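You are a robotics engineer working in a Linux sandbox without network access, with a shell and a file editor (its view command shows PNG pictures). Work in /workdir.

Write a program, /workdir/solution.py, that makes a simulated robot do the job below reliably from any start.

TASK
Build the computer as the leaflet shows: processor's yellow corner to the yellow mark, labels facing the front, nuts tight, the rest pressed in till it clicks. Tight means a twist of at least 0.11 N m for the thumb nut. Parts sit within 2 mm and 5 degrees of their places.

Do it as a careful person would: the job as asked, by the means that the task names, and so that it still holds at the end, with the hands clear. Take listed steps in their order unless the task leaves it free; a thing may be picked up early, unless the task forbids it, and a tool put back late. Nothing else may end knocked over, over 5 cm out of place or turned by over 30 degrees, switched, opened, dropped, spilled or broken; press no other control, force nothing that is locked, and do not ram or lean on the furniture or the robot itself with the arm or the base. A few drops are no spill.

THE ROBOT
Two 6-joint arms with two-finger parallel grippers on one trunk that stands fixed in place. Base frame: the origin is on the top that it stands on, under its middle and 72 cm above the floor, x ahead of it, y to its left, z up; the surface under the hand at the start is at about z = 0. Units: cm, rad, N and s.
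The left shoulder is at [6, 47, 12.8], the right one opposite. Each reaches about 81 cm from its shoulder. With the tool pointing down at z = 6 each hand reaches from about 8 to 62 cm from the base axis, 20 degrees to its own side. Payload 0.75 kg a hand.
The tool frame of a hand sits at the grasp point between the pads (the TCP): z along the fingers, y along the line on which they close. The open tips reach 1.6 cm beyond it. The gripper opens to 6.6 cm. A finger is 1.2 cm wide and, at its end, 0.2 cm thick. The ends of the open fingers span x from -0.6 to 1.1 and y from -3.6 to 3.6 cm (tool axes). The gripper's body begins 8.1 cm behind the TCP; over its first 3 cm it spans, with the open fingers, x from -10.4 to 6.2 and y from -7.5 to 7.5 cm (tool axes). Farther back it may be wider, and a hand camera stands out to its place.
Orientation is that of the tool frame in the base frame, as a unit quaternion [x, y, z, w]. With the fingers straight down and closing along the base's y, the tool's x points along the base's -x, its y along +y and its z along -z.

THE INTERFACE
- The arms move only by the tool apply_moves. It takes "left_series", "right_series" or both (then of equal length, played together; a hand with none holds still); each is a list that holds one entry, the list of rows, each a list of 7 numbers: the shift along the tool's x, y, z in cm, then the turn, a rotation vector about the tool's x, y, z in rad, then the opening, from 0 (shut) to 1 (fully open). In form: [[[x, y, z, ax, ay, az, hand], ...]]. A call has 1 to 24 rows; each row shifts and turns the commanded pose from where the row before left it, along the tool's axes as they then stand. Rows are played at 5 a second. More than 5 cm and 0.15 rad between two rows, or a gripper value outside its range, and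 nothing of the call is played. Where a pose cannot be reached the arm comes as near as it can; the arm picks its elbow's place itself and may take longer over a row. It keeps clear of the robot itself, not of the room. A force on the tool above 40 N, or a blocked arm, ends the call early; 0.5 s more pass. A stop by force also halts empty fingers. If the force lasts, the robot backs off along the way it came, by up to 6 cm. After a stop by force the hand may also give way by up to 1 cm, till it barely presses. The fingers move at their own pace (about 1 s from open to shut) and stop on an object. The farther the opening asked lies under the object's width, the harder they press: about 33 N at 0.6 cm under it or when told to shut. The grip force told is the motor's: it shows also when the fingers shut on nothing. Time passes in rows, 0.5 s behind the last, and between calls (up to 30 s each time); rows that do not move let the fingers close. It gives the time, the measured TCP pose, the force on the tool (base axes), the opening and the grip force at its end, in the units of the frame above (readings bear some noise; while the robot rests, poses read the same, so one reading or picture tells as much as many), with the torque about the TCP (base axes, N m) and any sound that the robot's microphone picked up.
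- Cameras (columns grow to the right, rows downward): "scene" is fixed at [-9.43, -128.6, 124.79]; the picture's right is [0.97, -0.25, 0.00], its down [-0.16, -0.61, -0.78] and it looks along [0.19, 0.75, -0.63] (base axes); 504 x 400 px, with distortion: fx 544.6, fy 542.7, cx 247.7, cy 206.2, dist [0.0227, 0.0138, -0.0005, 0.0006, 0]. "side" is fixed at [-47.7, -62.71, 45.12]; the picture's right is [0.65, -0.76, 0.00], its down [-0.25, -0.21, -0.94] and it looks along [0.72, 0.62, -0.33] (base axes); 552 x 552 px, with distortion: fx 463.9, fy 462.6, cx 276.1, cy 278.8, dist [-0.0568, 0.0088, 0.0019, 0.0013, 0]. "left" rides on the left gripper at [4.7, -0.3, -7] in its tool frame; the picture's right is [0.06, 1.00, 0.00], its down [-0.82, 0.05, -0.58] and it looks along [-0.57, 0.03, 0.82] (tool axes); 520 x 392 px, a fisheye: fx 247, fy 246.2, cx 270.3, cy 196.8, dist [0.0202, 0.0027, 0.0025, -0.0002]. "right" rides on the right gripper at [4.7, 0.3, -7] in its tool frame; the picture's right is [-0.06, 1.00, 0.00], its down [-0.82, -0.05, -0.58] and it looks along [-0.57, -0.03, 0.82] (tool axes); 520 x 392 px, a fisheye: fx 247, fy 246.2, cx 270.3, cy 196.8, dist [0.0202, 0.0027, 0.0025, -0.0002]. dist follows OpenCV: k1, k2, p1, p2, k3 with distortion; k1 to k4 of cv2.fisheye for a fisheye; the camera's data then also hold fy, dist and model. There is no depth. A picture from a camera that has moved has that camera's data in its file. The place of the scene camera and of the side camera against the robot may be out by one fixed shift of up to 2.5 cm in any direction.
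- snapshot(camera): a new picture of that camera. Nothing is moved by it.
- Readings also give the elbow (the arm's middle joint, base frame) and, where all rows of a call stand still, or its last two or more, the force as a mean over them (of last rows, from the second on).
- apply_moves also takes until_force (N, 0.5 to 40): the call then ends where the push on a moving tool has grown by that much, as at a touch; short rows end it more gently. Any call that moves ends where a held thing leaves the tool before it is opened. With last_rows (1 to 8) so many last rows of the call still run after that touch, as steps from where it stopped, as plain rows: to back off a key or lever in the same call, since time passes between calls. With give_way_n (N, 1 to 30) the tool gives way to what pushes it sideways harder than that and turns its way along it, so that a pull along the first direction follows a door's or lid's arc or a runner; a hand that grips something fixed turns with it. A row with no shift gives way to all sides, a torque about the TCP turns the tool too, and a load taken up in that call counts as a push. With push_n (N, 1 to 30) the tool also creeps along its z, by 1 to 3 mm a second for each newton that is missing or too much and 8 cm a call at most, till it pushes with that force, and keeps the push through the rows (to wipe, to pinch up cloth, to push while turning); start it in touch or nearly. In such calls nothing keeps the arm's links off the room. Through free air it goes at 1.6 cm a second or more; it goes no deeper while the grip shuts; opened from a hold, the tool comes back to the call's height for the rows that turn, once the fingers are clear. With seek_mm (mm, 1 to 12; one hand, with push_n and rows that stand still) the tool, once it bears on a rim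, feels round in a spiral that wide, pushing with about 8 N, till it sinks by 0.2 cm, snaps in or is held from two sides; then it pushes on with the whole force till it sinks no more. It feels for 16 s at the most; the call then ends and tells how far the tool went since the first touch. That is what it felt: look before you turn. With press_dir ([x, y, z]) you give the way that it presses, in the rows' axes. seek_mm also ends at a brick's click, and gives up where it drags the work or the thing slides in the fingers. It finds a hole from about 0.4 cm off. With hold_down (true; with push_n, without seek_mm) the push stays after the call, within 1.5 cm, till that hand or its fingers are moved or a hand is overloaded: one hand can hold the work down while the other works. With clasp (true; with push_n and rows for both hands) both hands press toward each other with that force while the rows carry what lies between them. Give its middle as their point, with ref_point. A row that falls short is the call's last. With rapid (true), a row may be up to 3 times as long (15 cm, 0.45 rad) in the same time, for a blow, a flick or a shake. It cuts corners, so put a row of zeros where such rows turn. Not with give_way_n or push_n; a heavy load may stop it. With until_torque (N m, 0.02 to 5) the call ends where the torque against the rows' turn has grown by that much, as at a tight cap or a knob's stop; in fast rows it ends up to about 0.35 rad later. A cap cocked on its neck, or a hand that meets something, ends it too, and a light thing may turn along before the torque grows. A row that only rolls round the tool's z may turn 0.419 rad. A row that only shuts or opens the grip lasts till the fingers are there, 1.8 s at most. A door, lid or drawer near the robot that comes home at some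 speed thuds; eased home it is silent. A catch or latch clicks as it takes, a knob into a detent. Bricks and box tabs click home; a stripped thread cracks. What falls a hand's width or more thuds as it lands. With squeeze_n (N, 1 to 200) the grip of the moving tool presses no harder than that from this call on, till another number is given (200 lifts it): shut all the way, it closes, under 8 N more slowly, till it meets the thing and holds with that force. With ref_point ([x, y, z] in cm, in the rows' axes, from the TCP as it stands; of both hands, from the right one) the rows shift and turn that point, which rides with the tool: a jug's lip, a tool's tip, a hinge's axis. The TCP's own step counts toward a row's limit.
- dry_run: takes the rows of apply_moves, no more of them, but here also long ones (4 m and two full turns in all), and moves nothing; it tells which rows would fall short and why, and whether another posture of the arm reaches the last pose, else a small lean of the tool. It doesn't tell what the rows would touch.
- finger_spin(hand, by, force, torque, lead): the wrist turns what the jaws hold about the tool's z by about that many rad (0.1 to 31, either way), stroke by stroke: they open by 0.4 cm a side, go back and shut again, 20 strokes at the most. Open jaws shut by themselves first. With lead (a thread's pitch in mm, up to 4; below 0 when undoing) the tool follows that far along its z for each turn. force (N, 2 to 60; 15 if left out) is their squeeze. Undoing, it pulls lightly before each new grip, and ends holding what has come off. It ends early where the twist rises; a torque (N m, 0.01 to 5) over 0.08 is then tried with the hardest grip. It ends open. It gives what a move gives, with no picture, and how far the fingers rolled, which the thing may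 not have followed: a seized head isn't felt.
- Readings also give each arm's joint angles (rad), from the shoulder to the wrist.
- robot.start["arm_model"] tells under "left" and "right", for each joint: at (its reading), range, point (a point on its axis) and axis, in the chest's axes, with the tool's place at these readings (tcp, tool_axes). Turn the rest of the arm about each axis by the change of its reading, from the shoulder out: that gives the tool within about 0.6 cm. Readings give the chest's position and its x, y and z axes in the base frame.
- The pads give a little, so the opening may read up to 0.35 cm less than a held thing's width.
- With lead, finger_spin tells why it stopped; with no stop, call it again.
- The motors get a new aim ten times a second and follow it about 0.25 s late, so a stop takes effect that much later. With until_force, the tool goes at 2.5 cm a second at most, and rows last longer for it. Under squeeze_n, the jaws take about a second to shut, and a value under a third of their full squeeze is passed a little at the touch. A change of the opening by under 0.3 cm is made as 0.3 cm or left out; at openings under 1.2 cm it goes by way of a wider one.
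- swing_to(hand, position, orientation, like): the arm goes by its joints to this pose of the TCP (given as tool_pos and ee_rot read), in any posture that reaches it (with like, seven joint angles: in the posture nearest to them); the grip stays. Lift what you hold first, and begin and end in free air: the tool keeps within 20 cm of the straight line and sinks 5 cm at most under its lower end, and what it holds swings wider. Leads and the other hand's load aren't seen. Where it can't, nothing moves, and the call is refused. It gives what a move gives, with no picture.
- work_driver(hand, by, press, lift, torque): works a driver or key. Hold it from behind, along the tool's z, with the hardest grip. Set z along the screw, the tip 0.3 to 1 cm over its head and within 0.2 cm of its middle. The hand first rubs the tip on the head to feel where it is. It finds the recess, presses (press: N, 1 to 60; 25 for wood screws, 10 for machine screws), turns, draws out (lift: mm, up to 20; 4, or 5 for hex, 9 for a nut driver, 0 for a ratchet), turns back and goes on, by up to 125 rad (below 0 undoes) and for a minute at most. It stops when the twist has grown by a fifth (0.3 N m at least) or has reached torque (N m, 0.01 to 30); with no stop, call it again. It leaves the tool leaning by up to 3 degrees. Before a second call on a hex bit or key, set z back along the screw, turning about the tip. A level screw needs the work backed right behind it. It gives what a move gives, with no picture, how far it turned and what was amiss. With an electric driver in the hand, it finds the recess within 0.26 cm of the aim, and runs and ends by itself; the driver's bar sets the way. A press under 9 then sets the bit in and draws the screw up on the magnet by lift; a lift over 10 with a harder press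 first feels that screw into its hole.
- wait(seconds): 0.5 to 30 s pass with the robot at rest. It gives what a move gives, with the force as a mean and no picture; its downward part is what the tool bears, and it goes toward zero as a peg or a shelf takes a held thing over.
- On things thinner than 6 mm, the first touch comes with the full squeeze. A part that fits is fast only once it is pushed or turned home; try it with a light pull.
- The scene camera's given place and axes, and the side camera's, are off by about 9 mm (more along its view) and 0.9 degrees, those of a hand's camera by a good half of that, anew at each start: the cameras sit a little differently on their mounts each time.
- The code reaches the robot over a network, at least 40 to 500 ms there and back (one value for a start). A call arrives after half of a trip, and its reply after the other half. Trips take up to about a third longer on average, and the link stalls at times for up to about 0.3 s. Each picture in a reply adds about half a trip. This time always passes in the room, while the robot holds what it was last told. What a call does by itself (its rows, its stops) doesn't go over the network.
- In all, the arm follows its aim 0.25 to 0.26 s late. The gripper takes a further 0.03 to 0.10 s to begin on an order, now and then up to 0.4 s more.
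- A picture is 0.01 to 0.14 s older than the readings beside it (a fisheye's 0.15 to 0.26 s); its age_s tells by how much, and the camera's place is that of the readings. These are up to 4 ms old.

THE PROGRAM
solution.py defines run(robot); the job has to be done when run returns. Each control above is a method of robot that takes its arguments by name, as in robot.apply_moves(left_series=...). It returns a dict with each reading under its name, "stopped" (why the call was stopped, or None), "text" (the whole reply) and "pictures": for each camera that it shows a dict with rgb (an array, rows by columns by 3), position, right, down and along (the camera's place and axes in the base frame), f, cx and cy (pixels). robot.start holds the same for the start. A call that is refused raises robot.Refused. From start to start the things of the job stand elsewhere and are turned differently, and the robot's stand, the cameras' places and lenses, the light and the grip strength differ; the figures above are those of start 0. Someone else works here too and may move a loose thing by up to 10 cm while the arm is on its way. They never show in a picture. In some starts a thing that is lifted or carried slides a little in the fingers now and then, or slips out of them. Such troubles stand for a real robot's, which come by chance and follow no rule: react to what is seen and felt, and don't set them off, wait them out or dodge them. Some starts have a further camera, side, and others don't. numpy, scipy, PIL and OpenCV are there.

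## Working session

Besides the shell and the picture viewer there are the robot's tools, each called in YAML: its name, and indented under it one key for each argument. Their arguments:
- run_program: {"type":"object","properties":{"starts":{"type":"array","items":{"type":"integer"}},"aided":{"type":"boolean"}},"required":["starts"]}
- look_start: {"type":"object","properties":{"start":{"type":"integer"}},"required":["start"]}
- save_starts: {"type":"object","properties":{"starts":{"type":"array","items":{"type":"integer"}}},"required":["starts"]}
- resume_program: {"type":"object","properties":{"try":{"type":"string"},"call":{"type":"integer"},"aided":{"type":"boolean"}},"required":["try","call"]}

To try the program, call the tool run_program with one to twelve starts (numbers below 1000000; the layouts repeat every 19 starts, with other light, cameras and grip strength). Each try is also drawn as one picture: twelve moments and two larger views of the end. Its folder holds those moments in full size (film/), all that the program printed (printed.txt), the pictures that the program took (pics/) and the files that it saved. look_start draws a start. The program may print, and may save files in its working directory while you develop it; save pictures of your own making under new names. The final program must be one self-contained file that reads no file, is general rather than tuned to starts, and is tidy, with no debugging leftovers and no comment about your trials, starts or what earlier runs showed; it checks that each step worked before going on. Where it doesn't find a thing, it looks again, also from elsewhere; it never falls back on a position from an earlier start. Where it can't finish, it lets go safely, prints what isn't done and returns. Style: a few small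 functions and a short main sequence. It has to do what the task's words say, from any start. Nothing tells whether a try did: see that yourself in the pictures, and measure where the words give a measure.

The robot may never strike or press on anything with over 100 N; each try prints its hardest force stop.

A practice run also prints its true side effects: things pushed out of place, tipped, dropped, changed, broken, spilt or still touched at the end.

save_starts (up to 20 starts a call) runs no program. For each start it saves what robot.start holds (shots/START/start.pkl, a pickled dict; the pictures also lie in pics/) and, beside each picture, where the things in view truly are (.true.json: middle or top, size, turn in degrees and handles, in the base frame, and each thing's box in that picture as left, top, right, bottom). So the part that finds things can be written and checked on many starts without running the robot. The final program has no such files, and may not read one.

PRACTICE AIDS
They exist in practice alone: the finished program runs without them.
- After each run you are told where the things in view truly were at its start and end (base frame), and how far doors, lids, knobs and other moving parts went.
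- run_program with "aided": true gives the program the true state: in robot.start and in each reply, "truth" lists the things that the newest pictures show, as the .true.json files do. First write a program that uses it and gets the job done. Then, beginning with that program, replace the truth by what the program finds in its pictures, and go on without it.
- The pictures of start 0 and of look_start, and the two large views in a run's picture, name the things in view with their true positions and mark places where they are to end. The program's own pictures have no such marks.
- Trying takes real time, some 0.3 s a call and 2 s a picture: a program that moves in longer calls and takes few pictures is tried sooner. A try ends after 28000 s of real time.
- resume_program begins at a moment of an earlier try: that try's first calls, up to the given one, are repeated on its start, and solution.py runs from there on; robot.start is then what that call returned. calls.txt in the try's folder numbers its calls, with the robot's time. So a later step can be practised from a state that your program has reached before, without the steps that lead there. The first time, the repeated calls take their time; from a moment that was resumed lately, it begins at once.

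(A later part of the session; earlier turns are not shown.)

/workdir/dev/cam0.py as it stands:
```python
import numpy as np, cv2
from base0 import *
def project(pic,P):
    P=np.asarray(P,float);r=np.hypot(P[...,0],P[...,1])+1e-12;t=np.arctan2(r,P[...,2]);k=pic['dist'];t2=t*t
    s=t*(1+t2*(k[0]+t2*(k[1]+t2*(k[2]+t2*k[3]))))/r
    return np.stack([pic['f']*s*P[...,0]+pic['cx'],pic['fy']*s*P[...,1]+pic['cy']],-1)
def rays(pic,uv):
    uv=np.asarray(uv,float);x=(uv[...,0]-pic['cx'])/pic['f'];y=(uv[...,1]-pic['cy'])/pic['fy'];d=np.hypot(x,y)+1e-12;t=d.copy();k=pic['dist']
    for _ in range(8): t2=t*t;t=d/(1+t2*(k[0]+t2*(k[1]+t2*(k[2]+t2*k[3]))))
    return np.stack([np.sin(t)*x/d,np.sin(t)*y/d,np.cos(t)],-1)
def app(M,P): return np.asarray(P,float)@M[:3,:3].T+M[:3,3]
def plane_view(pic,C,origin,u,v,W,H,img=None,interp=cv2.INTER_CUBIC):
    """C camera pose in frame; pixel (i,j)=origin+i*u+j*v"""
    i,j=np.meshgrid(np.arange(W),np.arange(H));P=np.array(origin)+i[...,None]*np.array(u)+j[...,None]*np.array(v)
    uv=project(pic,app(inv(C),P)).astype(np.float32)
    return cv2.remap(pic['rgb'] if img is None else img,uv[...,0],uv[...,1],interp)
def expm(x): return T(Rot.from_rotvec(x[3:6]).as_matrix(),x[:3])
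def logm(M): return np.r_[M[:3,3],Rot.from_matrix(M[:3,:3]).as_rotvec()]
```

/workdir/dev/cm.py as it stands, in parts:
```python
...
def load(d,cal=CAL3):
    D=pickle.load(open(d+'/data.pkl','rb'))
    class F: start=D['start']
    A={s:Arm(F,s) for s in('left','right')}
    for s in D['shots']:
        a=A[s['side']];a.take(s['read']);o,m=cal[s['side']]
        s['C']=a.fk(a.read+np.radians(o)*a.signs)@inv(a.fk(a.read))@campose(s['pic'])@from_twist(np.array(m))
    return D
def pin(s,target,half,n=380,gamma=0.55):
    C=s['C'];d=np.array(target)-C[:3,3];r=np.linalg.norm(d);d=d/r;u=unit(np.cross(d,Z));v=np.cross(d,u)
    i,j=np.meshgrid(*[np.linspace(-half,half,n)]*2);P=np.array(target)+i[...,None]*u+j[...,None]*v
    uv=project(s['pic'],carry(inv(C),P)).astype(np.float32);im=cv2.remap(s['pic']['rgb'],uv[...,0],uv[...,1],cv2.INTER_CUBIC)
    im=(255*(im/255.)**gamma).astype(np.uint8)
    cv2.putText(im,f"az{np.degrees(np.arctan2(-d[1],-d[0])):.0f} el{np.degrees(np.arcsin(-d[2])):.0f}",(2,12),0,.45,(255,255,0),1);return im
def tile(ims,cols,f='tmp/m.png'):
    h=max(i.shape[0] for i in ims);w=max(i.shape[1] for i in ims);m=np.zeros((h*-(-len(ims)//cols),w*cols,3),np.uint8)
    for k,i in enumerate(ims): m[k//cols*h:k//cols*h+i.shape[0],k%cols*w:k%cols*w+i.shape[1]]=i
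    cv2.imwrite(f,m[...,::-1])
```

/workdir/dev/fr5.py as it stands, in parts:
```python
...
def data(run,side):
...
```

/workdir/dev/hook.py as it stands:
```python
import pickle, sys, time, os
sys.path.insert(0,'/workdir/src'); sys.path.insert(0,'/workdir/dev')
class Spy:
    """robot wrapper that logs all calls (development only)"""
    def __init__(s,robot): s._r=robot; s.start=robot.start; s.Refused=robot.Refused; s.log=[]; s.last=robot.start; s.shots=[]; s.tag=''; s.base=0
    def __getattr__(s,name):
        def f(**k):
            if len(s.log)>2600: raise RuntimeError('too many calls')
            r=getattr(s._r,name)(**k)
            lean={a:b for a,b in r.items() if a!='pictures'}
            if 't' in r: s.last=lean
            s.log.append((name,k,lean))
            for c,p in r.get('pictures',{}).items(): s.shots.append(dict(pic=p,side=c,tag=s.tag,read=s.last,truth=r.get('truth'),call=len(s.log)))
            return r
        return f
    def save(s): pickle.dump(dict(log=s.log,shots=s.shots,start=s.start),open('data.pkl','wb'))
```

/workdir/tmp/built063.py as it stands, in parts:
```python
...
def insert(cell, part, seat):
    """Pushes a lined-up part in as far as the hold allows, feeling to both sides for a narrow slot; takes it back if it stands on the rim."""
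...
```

run_program:
  starts: [96,98,99,123]

```text
start 96: the program ran to its end; ended at 2799 s after 1546 calls; force stops 0; side effects: none; picture: runs/064_start96/film.png
truly, at the start (base frame, cm): processor middle [28.3, -19.7, 1.5], turned -13.0 degrees; heat sink middle [49.9, -26.9, 1.8], turned 70.0 degrees; thumb nut middle [34.4, -18.1, 2.6], turned -93.0 degrees; thumb nut middle [34.2, -21.6, 2.6], turned -93.0 degrees; thumb nut middle [34.0, -25.1, 2.6], turned -93.0 degrees; thumb nut middle [33.8, -28.6, 2.6], turned -93.0 degrees; cooling fan middle [24.6, -32.6, 1.4], turned -4.0 degrees; memory stick middle [34.8, 34.8, 2.3], turned -12.0 degrees; memory stick middle [33.9, 30.4, 2.3], turned -12.0 degrees; graphics card middle [36.9, 44.7, 4.1], turned -102.0 degrees; network card middle [47.6, 27.6, 0.6], turned 128.0 degrees; disk drive middle [37.6, -32.8, 5.6], turned -93.0 degrees; disk drive middle [42.2, -33.0, 5.6], turned -93.0 degrees; coin cell middle [27.9, -24.5, 1.5], turned -93.0 degrees; beeper middle [14.6, -32.9, 0.6], turned -143.0 degrees; mainboard frame middle [33.8, 4.0, 2.5], turned -90.0 degrees
truly, at the end (base frame, cm): processor middle [35.5, 4.8, 2.5], turned -90.0 degrees; heat sink middle [35.6, 4.9, 4.4], turned -90.0 degrees; thumb nut middle [38.5, 9.5, 5.3], turned -120.0 degrees; thumb nut middle [32.4, 0.2, 5.3], turned 69.0 degrees; thumb nut middle [32.5, 9.6, 5.3], turned 19.0 degrees; thumb nut middle [38.4, 0.1, 5.3], turned -21.0 degrees; cooling fan middle [35.6, 4.9, 6.5], turned 180.0 degrees; memory stick middle [25.8, 5.3, 4.0], turned -90.0 degrees; memory stick middle [28.0, 5.3, 3.9], turned -90.0 degrees; graphics card middle [35.7, 14.6, 5.9], turned -90.0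 degrees; network card middle [39.5, 18.5, 5.5], turned -90.0 degrees; disk drive middle [29.6, -6.8, 6.6], turned -90.0 degrees; disk drive middle [37.6, -6.8, 6.6], turned -90.0 degrees; coin cell middle [27.1, 16.9, 2.4], turned 43.0 degrees; card holder middle [35.4, 37.6, 1.3], turned -102.0 degrees; parts holder middle [35.3, -26.8, 1.3], turned -93.0 degrees
All parts are built in.

start 98: the program ran to its end; ended at 2487 s after 1445 calls; force stops 0; side effects: none; picture: runs/064_start98/film.png
truly, at the start (base frame, cm): processor middle [27.3, -19.5, 1.5], turned -10.0 degrees; heat sink middle [8.0, -21.2, 1.7], turned 41.0 degrees; thumb nut middle [33.3, -17.5, 2.6], turned -90.0 degrees; thumb nut middle [33.3, -21.0, 2.6], turned -90.0 degrees; thumb nut middle [33.3, -24.5, 2.6], turned -90.0 degrees; thumb nut middle [33.3, -28.0, 2.6], turned -90.0 degrees; cooling fan middle [58.5, -23.3, 0.8], turned 94.0 degrees; memory stick middle [30.5, 35.3, 2.3], turned -19.0 degrees; memory stick middle [29.1, 31.0, 2.3], turned -19.0 degrees; graphics card middle [33.7, 44.9, 4.1], turned -109.0 degrees; network card middle [26.8, 42.2, 1.0], turned -51.0 degrees; disk drive middle [37.3, -32.0, 5.6], turned -90.0 degrees; disk drive middle [41.9, -32.0, 5.6], turned -90.0 degrees; coin cell middle [27.2, -24.3, 1.5], turned -90.0 degrees; beeper middle [22.6, -38.6, 0.6], turned 93.0 degrees; mainboard frame middle [33.8, 4.0, 2.5], turned -90.0 degrees
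truly, at the end (base frame, cm): processor middle [35.3, 4.4, 2.5], turned -90.0 degrees; heat sink middle [35.5, 4.4, 4.4], turned -91.0 degrees; thumb nut middle [38.4, 9.0, 5.3], turned 163.0 degrees; thumb nut middle [32.3, -0.3, 5.3], turned -48.0 degrees; thumb nut middle [32.4, 9.1, 5.3], turned 36.0 degrees; thumb nut middle [38.3, -0.4, 5.3], turned -87.0 degrees; cooling fan middle [35.5, 4.4, 6.5], turned 179.0 degrees; memory stick middle [25.7, 4.8, 3.9], turned -91.0 degrees; memory stick middle [27.9, 4.8, 3.9], turned -91.0 degrees; graphics card middle [35.7, 14.1, 5.9], turned -91.0 degrees; network card middle [39.5, 17.9, 5.5], turned -90.0 degrees; disk drive middle [29.4, -7.3, 6.6], turned -91.0 degrees; disk drive middle [37.4, -7.4, 6.6], turned -91.0 degrees; coin cell middle [27.1, 16.4, 2.4], turned -34.0 degrees; beeper middle [25.7, 13.4, 2.6], turned -17.0 degrees; card holder middle [31.4, 38.0, 1.3], turned -109.0 degrees
network card: trying again, as the network card lies too tightly
All parts are built in.

start 99: the program ran to its end; ended at 2558 s after 1402 calls; force stops 0; side effects: none; picture: runs/064_start99/film.png
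truly, at the start (base frame, cm): processor middle [25.0, -20.4, 1.5], turned -7.0 degrees; heat sink middle [28.4, -40.3, 1.8], turned -95.0 degrees; thumb nut middle [30.9, -18.0, 2.6], turned -87.0 degrees; thumb nut middle [31.1, -21.5, 2.6], turned -87.0 degrees; thumb nut middle [31.3, -25.0, 2.6], turned -87.0 degrees; thumb nut middle [31.5, -28.5, 2.6], turned -87.0 degrees; cooling fan middle [12.4, -19.4, 0.8], turned -57.0 degrees; memory stick middle [25.0, 35.6, 2.3], turned -23.0 degrees; memory stick middle [23.3, 31.4, 2.3], turned -23.0 degrees; graphics card middle [29.0, 44.9, 4.1], turned -113.0 degrees; network card middle [38.0, 36.5, 0.6], turned 26.0 degrees; disk drive middle [35.7, -32.3, 5.6], turned -87.0 degrees; disk drive middle [40.3, -32.0, 5.6], turned -87.0 degrees; coin cell middle [25.2, -25.2, 1.5], turned -87.0 degrees; beeper middle [49.1, -34.6, 0.6], turned 21.0 degrees; mainboard frame middle [33.8, 4.0, 2.5], turned -90.0 degrees
truly, at the end (base frame, cm): processor middle [35.5, 4.4, 2.5], turned -90.0 degrees; heat sink middle [35.5, 4.5, 4.4], turned -90.0 degrees; thumb nut middle [38.5, 9.1, 5.3], turned -58.0 degrees; thumb nut middle [32.4, -0.2, 5.3], turned 121.0 degrees; thumb nut middle [32.5, 9.2, 5.3], turned 22.0 degrees; thumb nut middle [38.4, -0.3, 5.3], turned -7.0 degrees; cooling fan middle [35.5, 4.5, 6.5], turned 180.0 degrees; memory stick middle [25.8, 4.9, 3.9], turned -90.0 degrees; memory stick middle [28.0, 4.9, 3.9], turned -90.0 degrees; graphics card middle [35.7, 14.2, 5.9], turned -90.0 degrees; network card middle [39.5, 18.1, 5.5], turned -90.0 degrees; disk drive middle [29.6, -7.2, 6.6], turned -90.0 degrees; disk drive middle [37.6, -7.3, 6.6], turned -91.0 degrees; coin cell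 middle [27.1, 16.5, 2.4], turned -75.0 degrees; beeper middle [25.7, 13.5, 2.6], turned -145.0 degrees; card holder middle [26.0, 38.2, 1.3], turned -113.0 degrees
All parts are built in.

start 123: the program ran to its end; ended at 2822 s after 1531 calls; force stops 0; side effects: none; picture: runs/064_start123/film.png
truly, at the start (base frame, cm): processor middle [27.2, -24.0, 1.5], turned -9.0 degrees; heat sink middle [11.2, -28.2, 1.7], turned -90.0 degrees; thumb nut middle [33.1, -21.8, 2.6], turned -89.0 degrees; thumb nut middle [33.2, -25.3, 2.6], turned -89.0 degrees; thumb nut middle [33.3, -28.8, 2.6], turned -89.0 degrees; thumb nut middle [33.4, -32.3, 2.6], turned -89.0 degrees; cooling fan middle [46.6, -39.1, 1.2], turned -88.0 degrees; memory stick middle [33.5, 35.2, 2.3], turned 33.0 degrees; memory stick middle [36.0, 31.4, 2.3], turned 33.0 degrees; graphics card middle [28.0, 43.7, 4.1], turned -57.0 degrees; network card middle [47.1, 5.5, 0.4], turned 88.0 degrees; disk drive middle [37.5, -36.2, 5.6], turned -89.0 degrees; disk drive middle [42.1, -36.1, 5.6], turned -89.0 degrees; coin cell middle [27.2, -28.8, 1.5], turned -89.0 degrees; beeper middle [15.1, 0.2, 0.6], turned -128.0 degrees; mainboard frame middle [33.8, 4.0, 2.5], turned -90.0 degrees
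truly, at the end (base frame, cm): processor middle [35.4, 4.9, 2.5], turned -90.0 degrees; heat sink middle [35.4, 4.9, 4.4], turned 91.0 degrees; thumb nut middle [38.4, 9.6, 5.3], turned 48.0 degrees; thumb nut middle [32.5, 0.1, 5.3], turned -136.0 degrees; thumb nut middle [32.4, 9.5, 5.3], turned 39.0 degrees; thumb nut middle [38.5, 0.2, 5.3], turned -7.0 degrees; cooling fan middle [35.4, 4.9, 6.5], turned -180.0 degrees; memory stick middle [25.8, 5.2, 4.0], turned -89.0 degrees; memory stick middle [28.0, 5.2, 3.9], turned -89.0 degrees; graphics card middle [35.5, 14.6, 5.9], turned -90.0 degrees; network card middle [39.3, 18.5, 5.5], turned -89.0 degrees; disk drive middle [29.7, -6.9, 6.6], turned -89.0 degrees; disk drive middle [37.7, -6.8, 6.6], turned -90.0 degrees; coin cell middle [26.9, 16.8, 2.4], turned -43.0 degrees; beeper middle [25.6, 13.8, 2.6], turned -52.0 degrees; card holder middle [31.8, 37.5, 1.3], turned -57.0 degrees
network card: trying again, as the network card lies too tightly
network card: trying again, as the network card did not go in
All parts are built in.
```

```bash
cd /workdir; grep -n -i "fan" solution.py | head -40; ls tmp | grep -i -E "leaf|fan" | head -20
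```

```text
393:FAN = Shape(prism("black", [(a * x, b * y) for a, b in ((2.48, 2.25), (2.25, 2.48)) for x in (1, -1) for y in (1, -1)], 0, 1.5),
944:    Kind("fan", FAN, SQUARE, 0.4, ((0, 0, 1.5), 0, 0.6), ((0, 0, 0.95), 0, 4.96, 0.4, 0), ((0, 0, 0.7), 0, 4.96, 0.3, 1, 0.6, 0.9)),
985:            [Part("fan", (1.8, 0.7, PCB + 3.74))],
1620:    if lean < (60 if part.shape in (BEEPER, PROCESSOR, FAN) else 135):
1623:    if part.shape not in (PROCESSOR, FAN):
2141:    """Counts a part as a piece of the board. The heat sink has some play on its studs, and the fan's seat goes with it."""
2145:        next(fan for fan in cell.parts if fan.shape is FAN).seat = at @ shift(z=SINK_TOP)
```

```bash
cd /workdir; sed -n 385,400p solution.py; sed -n 930,995p solution.py; ls tmp | wc -l; ls -tr tmp | head -60; ls pics | head; ls runs | head -20
```

```text
                  prism("yellow", [(-1.44, 1.44), (-0.35, 1.44), (-1.44, 0.35)], 0.4, 0.42))
COIN = Shape(disc("metal", 0, 0, 2.0, 0, 0.3), disc("grey", 0, 0, 2.0, 0.2, 0.31))
BEEPER = Shape(disc("black", 0, 0, 1.2, 0, 1.19), disc("grey", 0, 0, 0.26, 1.1, 1.21))
NUT = Shape(disc("chrome", 0, 0, 0.9, 0, 2.6), disc("black", 0, 0, 1.77, 2.61, 3.99))
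SINK = Shape(block("metal", 0, 0, 3.0, 3.0, 0, 0.4), block("metal", 0, 0, 5.62, 7.55, 0.4, SINK_TOP),
             *[block("black", 0, y, 7.65, 1.38, 0.44, 0.64) for y in (-4.74, 4.74)],
             *[block("black", x, 0, 0.24, 5.64, SINK_TOP, 3.42) for x in (-2.7, 2.7)],
             *[block("black", 0, y, 5.64, 0.24, SINK_TOP, 3.42) for y in (-2.7, 2.7)])
FAN = Shape(prism("black", [(a * x, b * y) for a, b in ((2.48, 2.25), (2.25, 2.48)) for x in (1, -1) for y in (1, -1)], 0, 1.5),
            disc("blades", 0, 0, 4.6, 1.4, 1.51), disc("orange", 0, 0, 1.7, 1.4, 1.52))
MEMORY = Shape(block("board", 0, 0, 0.13, 13.36, 0.52, 3.13), block("gold", 0, 0, 0.14, 13.36, 0, 0.52),
               block("red", 0, 0, 0.57, 12.64, 0.55, 3.42), box("white", -0.3, 0, 1.42, 5.32, 1.27, 2.92))
GRAPHICS = Shape(box("black", -7.3, 7.21, -0.08, 0.08, 0.78, 6.42), box("gold", -3.08, 5.43, -0.08, 0.08, 0.02, 0.78),
                 box("blue", -5.87, 5.04, 0.08, 1.5, 1.35, 6.17), box("metal", 7.21, 7.3, -0.15, 1.53, 0.92, 7.03),
                 disc("black", -0.8, -3.75, 4.2, 1.4, 1.53).moved(turn(0, -90)), box("metal", 5.9, 7.21, 0.08, 0.7, 1.8, 5.0))
NETWORK = Shape(box("green", -3.55, 3.45, -0.08, 0.08, 0.76, 5.58), box("gold", -1.07, 2.33, -0.08, 0.08, 0.03, 0.76),
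            free &= tools[:, 2, 2] == tools[:, 2, 2].clip(*slopes or (-2, 2))
            out += [(tool, width, cost) for tool in tools[free]]
        return [np.array(column) for column in zip(*out)]


KINDS = {kind.name: kind for kind in (
    Kind("beeper", BEEPER, ROUND, 0.45, ((0, 0, 1.2), 0, 0), ((0, 0, 0.85), 0, 1.2, 0.3, 0), ((0, 0, 0.8), 0, 1.2, 0.1, 1), push=12, funnel=0.25),
    Kind("coin cell", COIN, ROUND, 0.3, ((0, 0, 0.31), 0, 0.8), ((0, 0, 0.15), 0, 2.0, 0.2, 0, -2, -0.93), push=-1, funnel=0.08),
    Kind("processor", PROCESSOR, KEYED, 0.2, None,
         *[((0, 0, 0.26), axis, 2.92, 0.04, *rest) for axis in (0, 1) for rest in ((0, -2, -0.99), (2.5, -0.99, -0.93))],
         *[((0, 0, 0.05), axis, 3.75, 0, 2, 0.6, 0.8) for axis in (0, 1)],
         push=4, funnel=0.2, lands=True, play=(0.16, 0.12, 3)),
    Kind("heat sink", SINK, TWOFOLD, 1.1, None, ((0, 0, 2.6), 0, 5.62, 0.7, 0), push=4, play=(0.22, 0.3, 4.5)),
    Kind("thumb nut", NUT, ROUND, 0.87, None, ((0, 0, 3.3), 0, 1.77, 0.5, 0), ((0, 0, 3.3), 0, 1.77, 0.2, 0.7), push=8),
    Kind("fan", FAN, SQUARE, 0.4, ((0, 0, 1.5), 0, 0.6), ((0, 0, 0.95), 0, 4.96, 0.4, 0), ((0, 0, 0.7), 0, 4.96, 0.3, 1, 0.6, 0.9)),
    Kind("memory stick", MEMORY, KEYED, 1.4, ((0, 0, 3.42), 1, 5),
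         *[((0, y, 2.9), 0, 0.57, 0.55, abs(y)) for y in (0, -4, 4)], *[((0, y, 1.7), 2, 3.42, 0.2, 3) for y in (-2, 2)], push=24),
    Kind("network card", NETWORK, KEYED, 0.8, ((0.65, 0, 5.58), 0, 2.5),
         *[((x, 0, z), 1, 0.16, 0.8, cost) for x, z, cost in ((0.3, 4.7, 0), (-1, 4.7, 1.5), (-2.6, 4.7, 3), (-2.6, 3.2, 3), (-2.6, 1.7, 3))],
         *[((x, 0, 2.82), 2, 5.58, depth, cost) for x in (1.5, -0.2) for depth, cost in ((0.75, 2), (0.45, 3))],
         *[((-2.3, 0, 3.18), 2, 4.86, depth, cost) for depth, cost in ((0.6, 2.5), (0.3, 3.5))],
         *[((3.5, 0.95, z), 0, 0.09, 0.5, 2) for z in (3.5, 5.4)]),
    Kind("graphics card", GRAPHICS, KEYED, 0.8, ((1.2, 0, 6.42), 0, 5),
         *[((x, 0.71, 5.2), 1, 1.58, 1.0, abs(x - 0.6)) for x in (0.6, -4.5)], ((-0.5, 0.8, 3.78), 2, 4.8, 0.3, 3), ((-4, 0, 3.6), 2, 5.64, 0.6, 5)),
    Kind("drive", DRIVE, KEYED, 2.25, ((0, 0, 10), 1, 4), *[((0, y, z), 0, 0.7, 1.1, abs(y)) for y, z in ((0, 8.7), (-2.3, 5), (2.3, 5))]))}


class Part(Body):
    """A part, its seat on the board, and where a holder offers it."""

    def __init__(self, name, seat, mat=None, home=None):
        super().__init__(name, KINDS[name].shape)
        self.kind, self.seat, self.mat, self.home = KINDS[name], shift(*seat), mat, home
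        self.grasp, self.proofs, self.tried = None, [], []
        self.attempts = self.presses = self.turned = 0

    @property
    def grasps(self):
        """The ways to hold it, with the one in use as it truly is."""
        tools, widths, costs = self.kind.grasps
        used = (np.arange(len(tools)) == self.grasp) & (self.holder is not None)
        return np.where(used[:, None, None], inv(self.at), tools), widths, costs

    def dislikes(self):
        """A cost for each grasp that is like one by which the part was to be taken before."""
        tools = self.kind.grasps[0]
        return sum(1.5 * np.exp(-((tools - tools[number]) ** 2).sum((1, 2))) for number in self.tried)


def leaflet_steps(tray, rack):
    """The parts that each step of the leaflet builds in."""
    return [[Part("beeper", (-8.0, 9.73, PCB)), Part("coin cell", (-6.59, 12.74, PCB + 0.1), tray, shift(-7.6, 1.7, 1.3))],
            [Part("processor", (1.8, 0.7, PCB + 0.35), tray, shift(-7.5, 6.5, 1.3) @ turn(2, 80))],
            [Part("heat sink", (1.8, 0.7, PCB + 0.72))],
            [Part("thumb nut", (*STUDS[i], PCB + 1.33), tray, shift(-1.5, y, 0.6)) for i, y in ((0, -2), (3, 1.5), (1, 5), (2, 8.5))],
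            [Part("fan", (1.8, 0.7, PCB + 3.74))],
            [Part("memory stick", (x, 1.11, PCB + 0.12), rack, shift(0, y, 0.6) @ turn(2, 90)) for x, y in ((-5.63, -7.25), (-7.82, -2.75))],
            [Part("network card", (5.78, 13.74, PCB + 0.33), rack, shift(0, 1.75, 0.6)),
             Part("graphics card", (2.0, 9.84, PCB + 0.33), rack, shift(0, 6.7, 0.6))],
            [Part("drive", (x, -11.0, PCB - 0.46), tray, shift(home, -6, 0.6)) for x, home in ((4, 7.1), (-4, 2.5))]]


# ---------------------------------------------------------------- the work cell: what is known, and moving and looking in it

class Cell:
    def __init__(self, robot):
30
l.png
m2.png
board.pkl
poses3.pkl
poses3b.pkl
cols.pkl
m11.png
m14.png
lay0.pkl
lay16.pkl
lay17.pkl
lay5.pkl
lay11.pkl
lay14.pkl
a.png
m1.png
built.py
fr_038_start3_left.npy
fr_038_start3_right.npy
fr_038_start5_left.npy
fr_038_start5_right.npy
k3.pkl
built048.py
b.py
b.txt
a.txt
plan_drag.py
work_drag.py
m.png
built063.py
002_start9
003_start0
004_start3
005_start3
006_start3
007_start3
008_start3
009_start11
009_start14
010_start11
010_start14
011_start0
011_start16
011_start17
011_start5
012_start14
013_start14
014_start14
015_start14
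016_start14
```

View /workdir/start0/pics/000_scene.png

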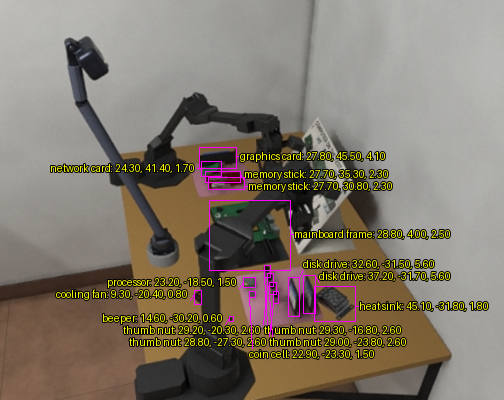

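View /workdir/tmp/l.png

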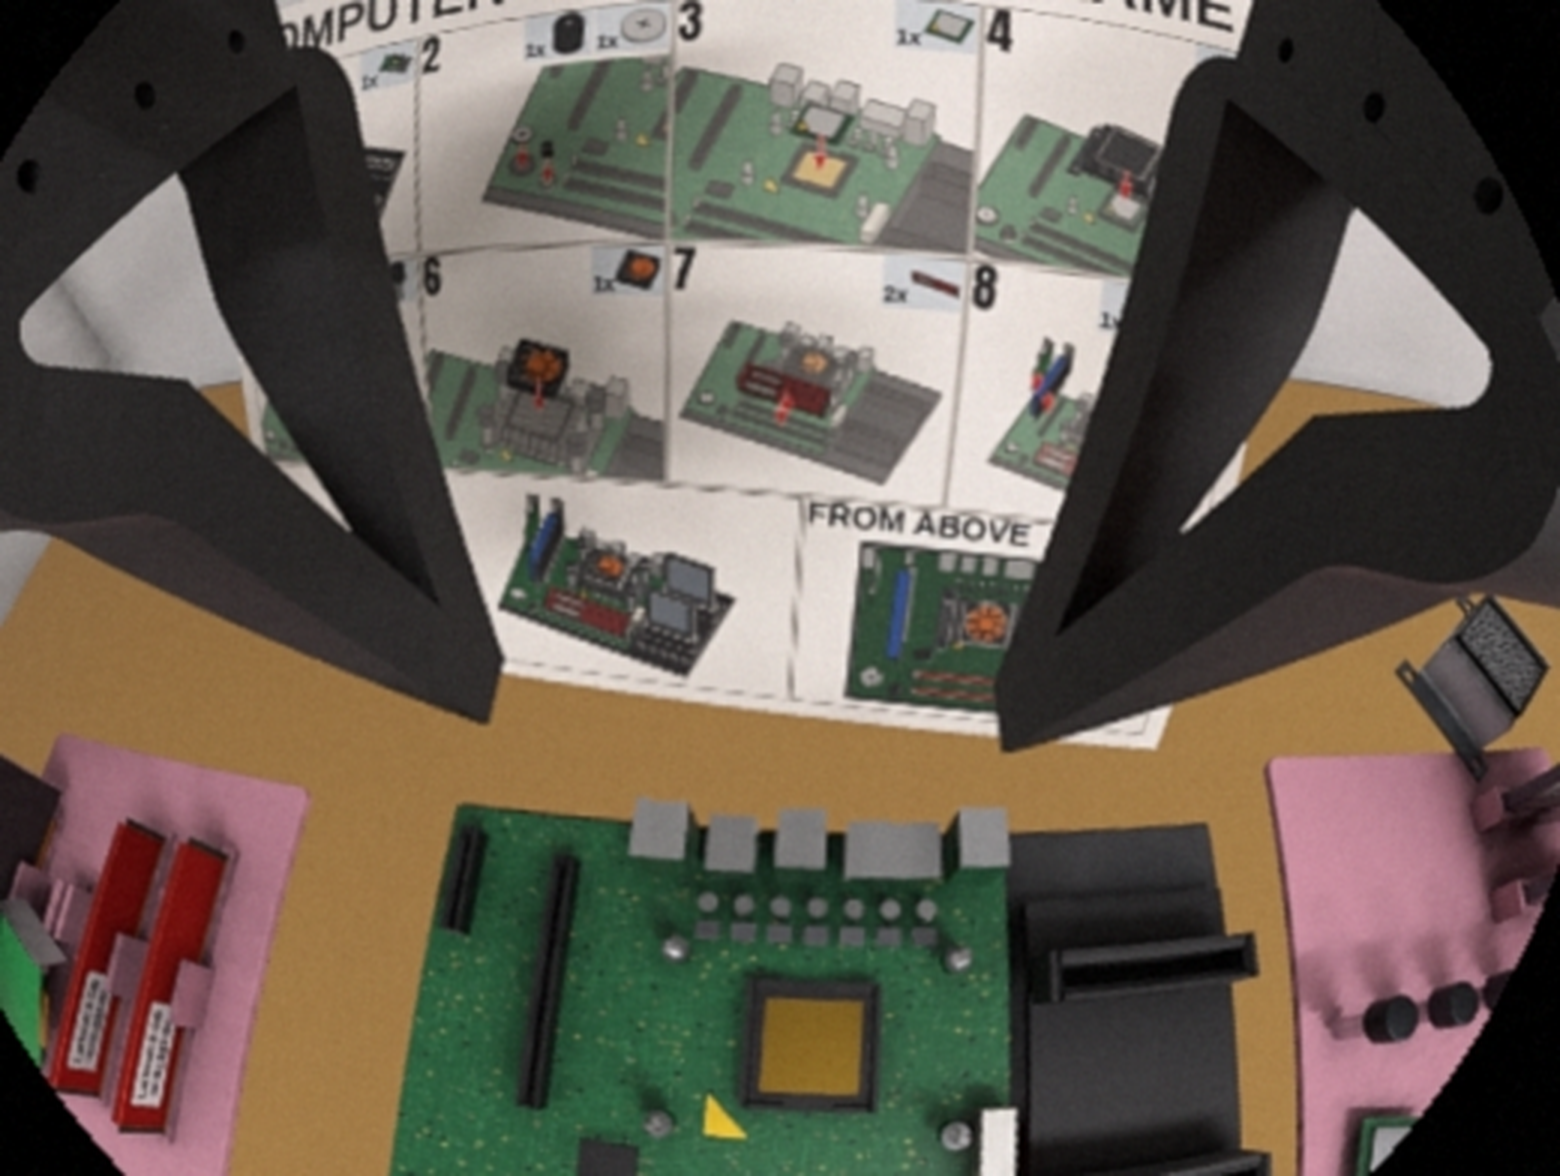

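```bash
cd /workdir; ls runs/064_start96/pics | wc -l; ls runs/064_start96/pics | tail -20; ls runs/002_start9 runs/003_start0 runs/002_start9/pics runs/003_start0/pics | head -80; cat dev/v8.py; cat dev/cm.py
```

```text
456
839_right.json
839_right.png
853_left.json
853_left.png
952_right.json
952_right.png
955_right.json
955_right.png
961_right.json
961_right.png
975_right.json
975_right.png
977_right.json
977_right.png
988_right.json
988_right.png
991_right.json
991_right.png
997_left.json
997_left.png
runs/002_start9:
pics

runs/002_start9/pics:
000_left.json
000_left.png
000_right.json
000_right.png
000_scene.json
000_scene.png
000_side.json
000_side.png

runs/003_start0:
calls.txt
film
film.png
pics
printed.txt
solution.py

runs/003_start0/pics:
000_left.json
000_left.png
000_right.json
000_right.png
000_scene.json
000_scene.png
000_side.json
000_side.png
002_left.json
002_left.png
004_left.json
004_left.png
006_left.json
006_left.png
009_left.json
009_left.png
011_left.json
011_left.png
013_left.json
013_left.png
015_left.json
015_left.png
018_left.json
018_left.png
020_left.json
020_left.png
022_left.json
022_left.png
024_left.json
024_left.png
027_left.json
027_left.png
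029_left.json
029_left.png
031_right.json
031_right.png
from lab import *
D=pickle.load(open('/workdir/runs/'+sys.argv[1]+'/data.pkl','rb'));B=int(os.environ.get('B',0));a,b=map(int,sys.argv[2:4]);ims=[]
for s in D['shots']:
    if a<=s['call']+B<=b and (len(sys.argv)<5 or s['side']==sys.argv[4]):
        im=np.ascontiguousarray((255*(s['pic']['rgb']/255.)**.7).astype(np.uint8)[::-1,::-1]);cv2.putText(im,f"{s['call']+B} {s['side']}",(2,14),0,.5,(255,255,0),1);ims.append(im)
print(len(ims));tile(ims[:6],3)
import sys;sys.path.insert(0,'/workdir/dev')
from hook import *
from geo import *
from cam0 import project,campose,rays
from arm import Arm
CAL3=dict(left=([-0.82,-0.05,-0.13,2.7,0.42,0.],[0.24,-0.07,0.28,*np.radians([0.24,0.34,-0.16])]),right=([-1.17,0.14,-0.39,1.08,2.39,-0.71],[0.2,-0.07,-0.18,*np.radians([-0.28,0.94,-1.14])]))
def load(d,cal=CAL3):
    D=pickle.load(open(d+'/data.pkl','rb'))
    class F: start=D['start']
    A={s:Arm(F,s) for s in('left','right')}
    for s in D['shots']:
        a=A[s['side']];a.take(s['read']);o,m=cal[s['side']]
        s['C']=a.fk(a.read+np.radians(o)*a.signs)@inv(a.fk(a.read))@campose(s['pic'])@from_twist(np.array(m))
    return D
def pin(s,target,half,n=380,gamma=0.55):
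    C=s['C'];d=np.array(target)-C[:3,3];r=np.linalg.norm(d);d=d/r;u=unit(np.cross(d,Z));v=np.cross(d,u)
    i,j=np.meshgrid(*[np.linspace(-half,half,n)]*2);P=np.array(target)+i[...,None]*u+j[...,None]*v
    uv=project(s['pic'],carry(inv(C),P)).astype(np.float32);im=cv2.remap(s['pic']['rgb'],uv[...,0],uv[...,1],cv2.INTER_CUBIC)
    im=(255*(im/255.)**gamma).astype(np.uint8)
    cv2.putText(im,f"az{np.degrees(np.arctan2(-d[1],-d[0])):.0f} el{np.degrees(np.arcsin(-d[2])):.0f}",(2,12),0,.45,(255,255,0),1);return im
def tile(ims,cols,f='tmp/m.png'):
    h=max(i.shape[0] for i in ims);w=max(i.shape[1] for i in ims);m=np.zeros((h*-(-len(ims)//cols),w*cols,3),np.uint8)
    for k,i in enumerate(ims): m[k//cols*h:k//cols*h+i.shape[0],k%cols*w:k%cols*w+i.shape[1]]=i
    cv2.imwrite(f,m[...,::-1])
```

```bash
cd /workdir; cat > dev/t50.py <<'E'
from cm import *
D=load('runs/007_start3')
ims=[]
for s in D['shots']:
    if s.get('tag') in('fan',): ims.append(pin(s,[58.5,-23.3,0.9],4.5))
print(len(ims), set(s.get('tag') for s in D['shots']))
for s in D['shots']:
    if s.get('tag') in('sink',): ims.append(pin(s,[8.0,-21.2,1.7],7))
tile(ims[:12],4)
E
python dev/t50.py
```

```text
Traceback (most recent call last):
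  File "/workdir/dev/t50.py", line 2, in <module>
    D=load('runs/007_start3')
  File "/workdir/dev/cm.py", line 13, in load
    s['C']=a.fk(a.read+np.radians(o)*a.signs)@inv(a.fk(a.read))@campose(s['pic'])@from_twist(np.array(m))
                                     ^^^^^^^
AttributeError: 'Arm' object has no attribute 'signs'
```

View /workdir/tmp/m.png

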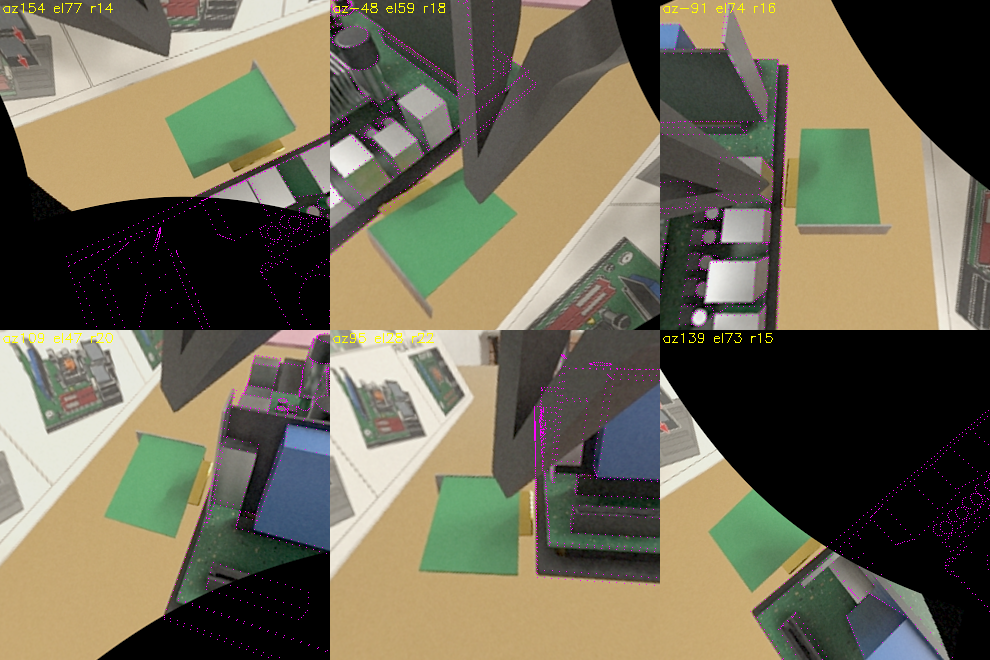

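```bash
cd /workdir; cat > dev/t50.py <<'E'
import sys;sys.path.insert(0,'/workdir/dev')
from hook import *
import pickle,cv2,numpy as np
D=pickle.load(open('runs/007_start3/data.pkl','rb'))
ims=[]
for s in D['shots']:
    if s.get('tag') in('fan','sink'):
        im=np.ascontiguousarray((255*(s['pic']['rgb']/255.)**.6).astype(np.uint8)[::-1,::-1]);ims.append(im)
print(len(ims))
h,w=ims[0].shape[:2];cols=3;ims=ims[:9];m=np.zeros((h*-(-len(ims)//cols),w*cols,3),np.uint8)
for k,i in enumerate(ims): m[k//cols*h:k//cols*h+h,k%cols*w:k%cols*w+w]=i
cv2.imwrite('tmp/m.png',m[...,::-1])
E
python dev/t50.py
```

```text
24
```

View /workdir/tmp/m.png

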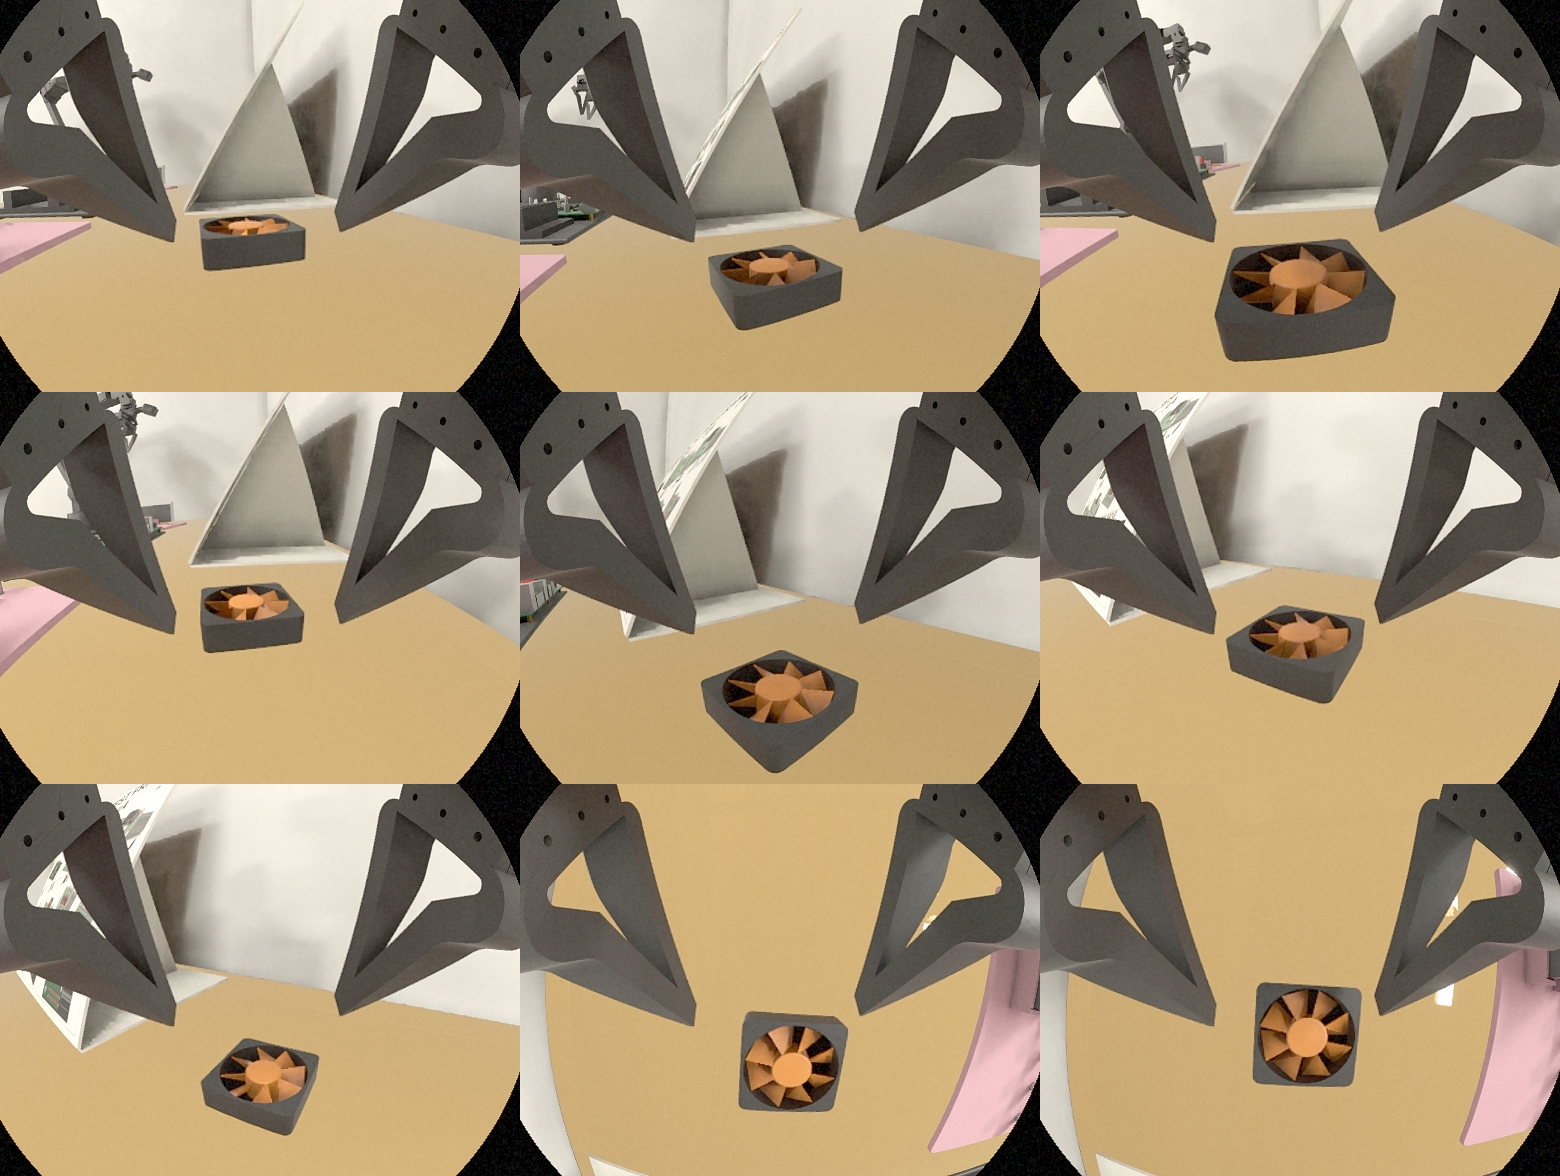

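```bash
cd /workdir; sed -i "s/in('fan','sink')/in('sink',)/" dev/t50.py; python dev/t50.py
```

```text
12
```

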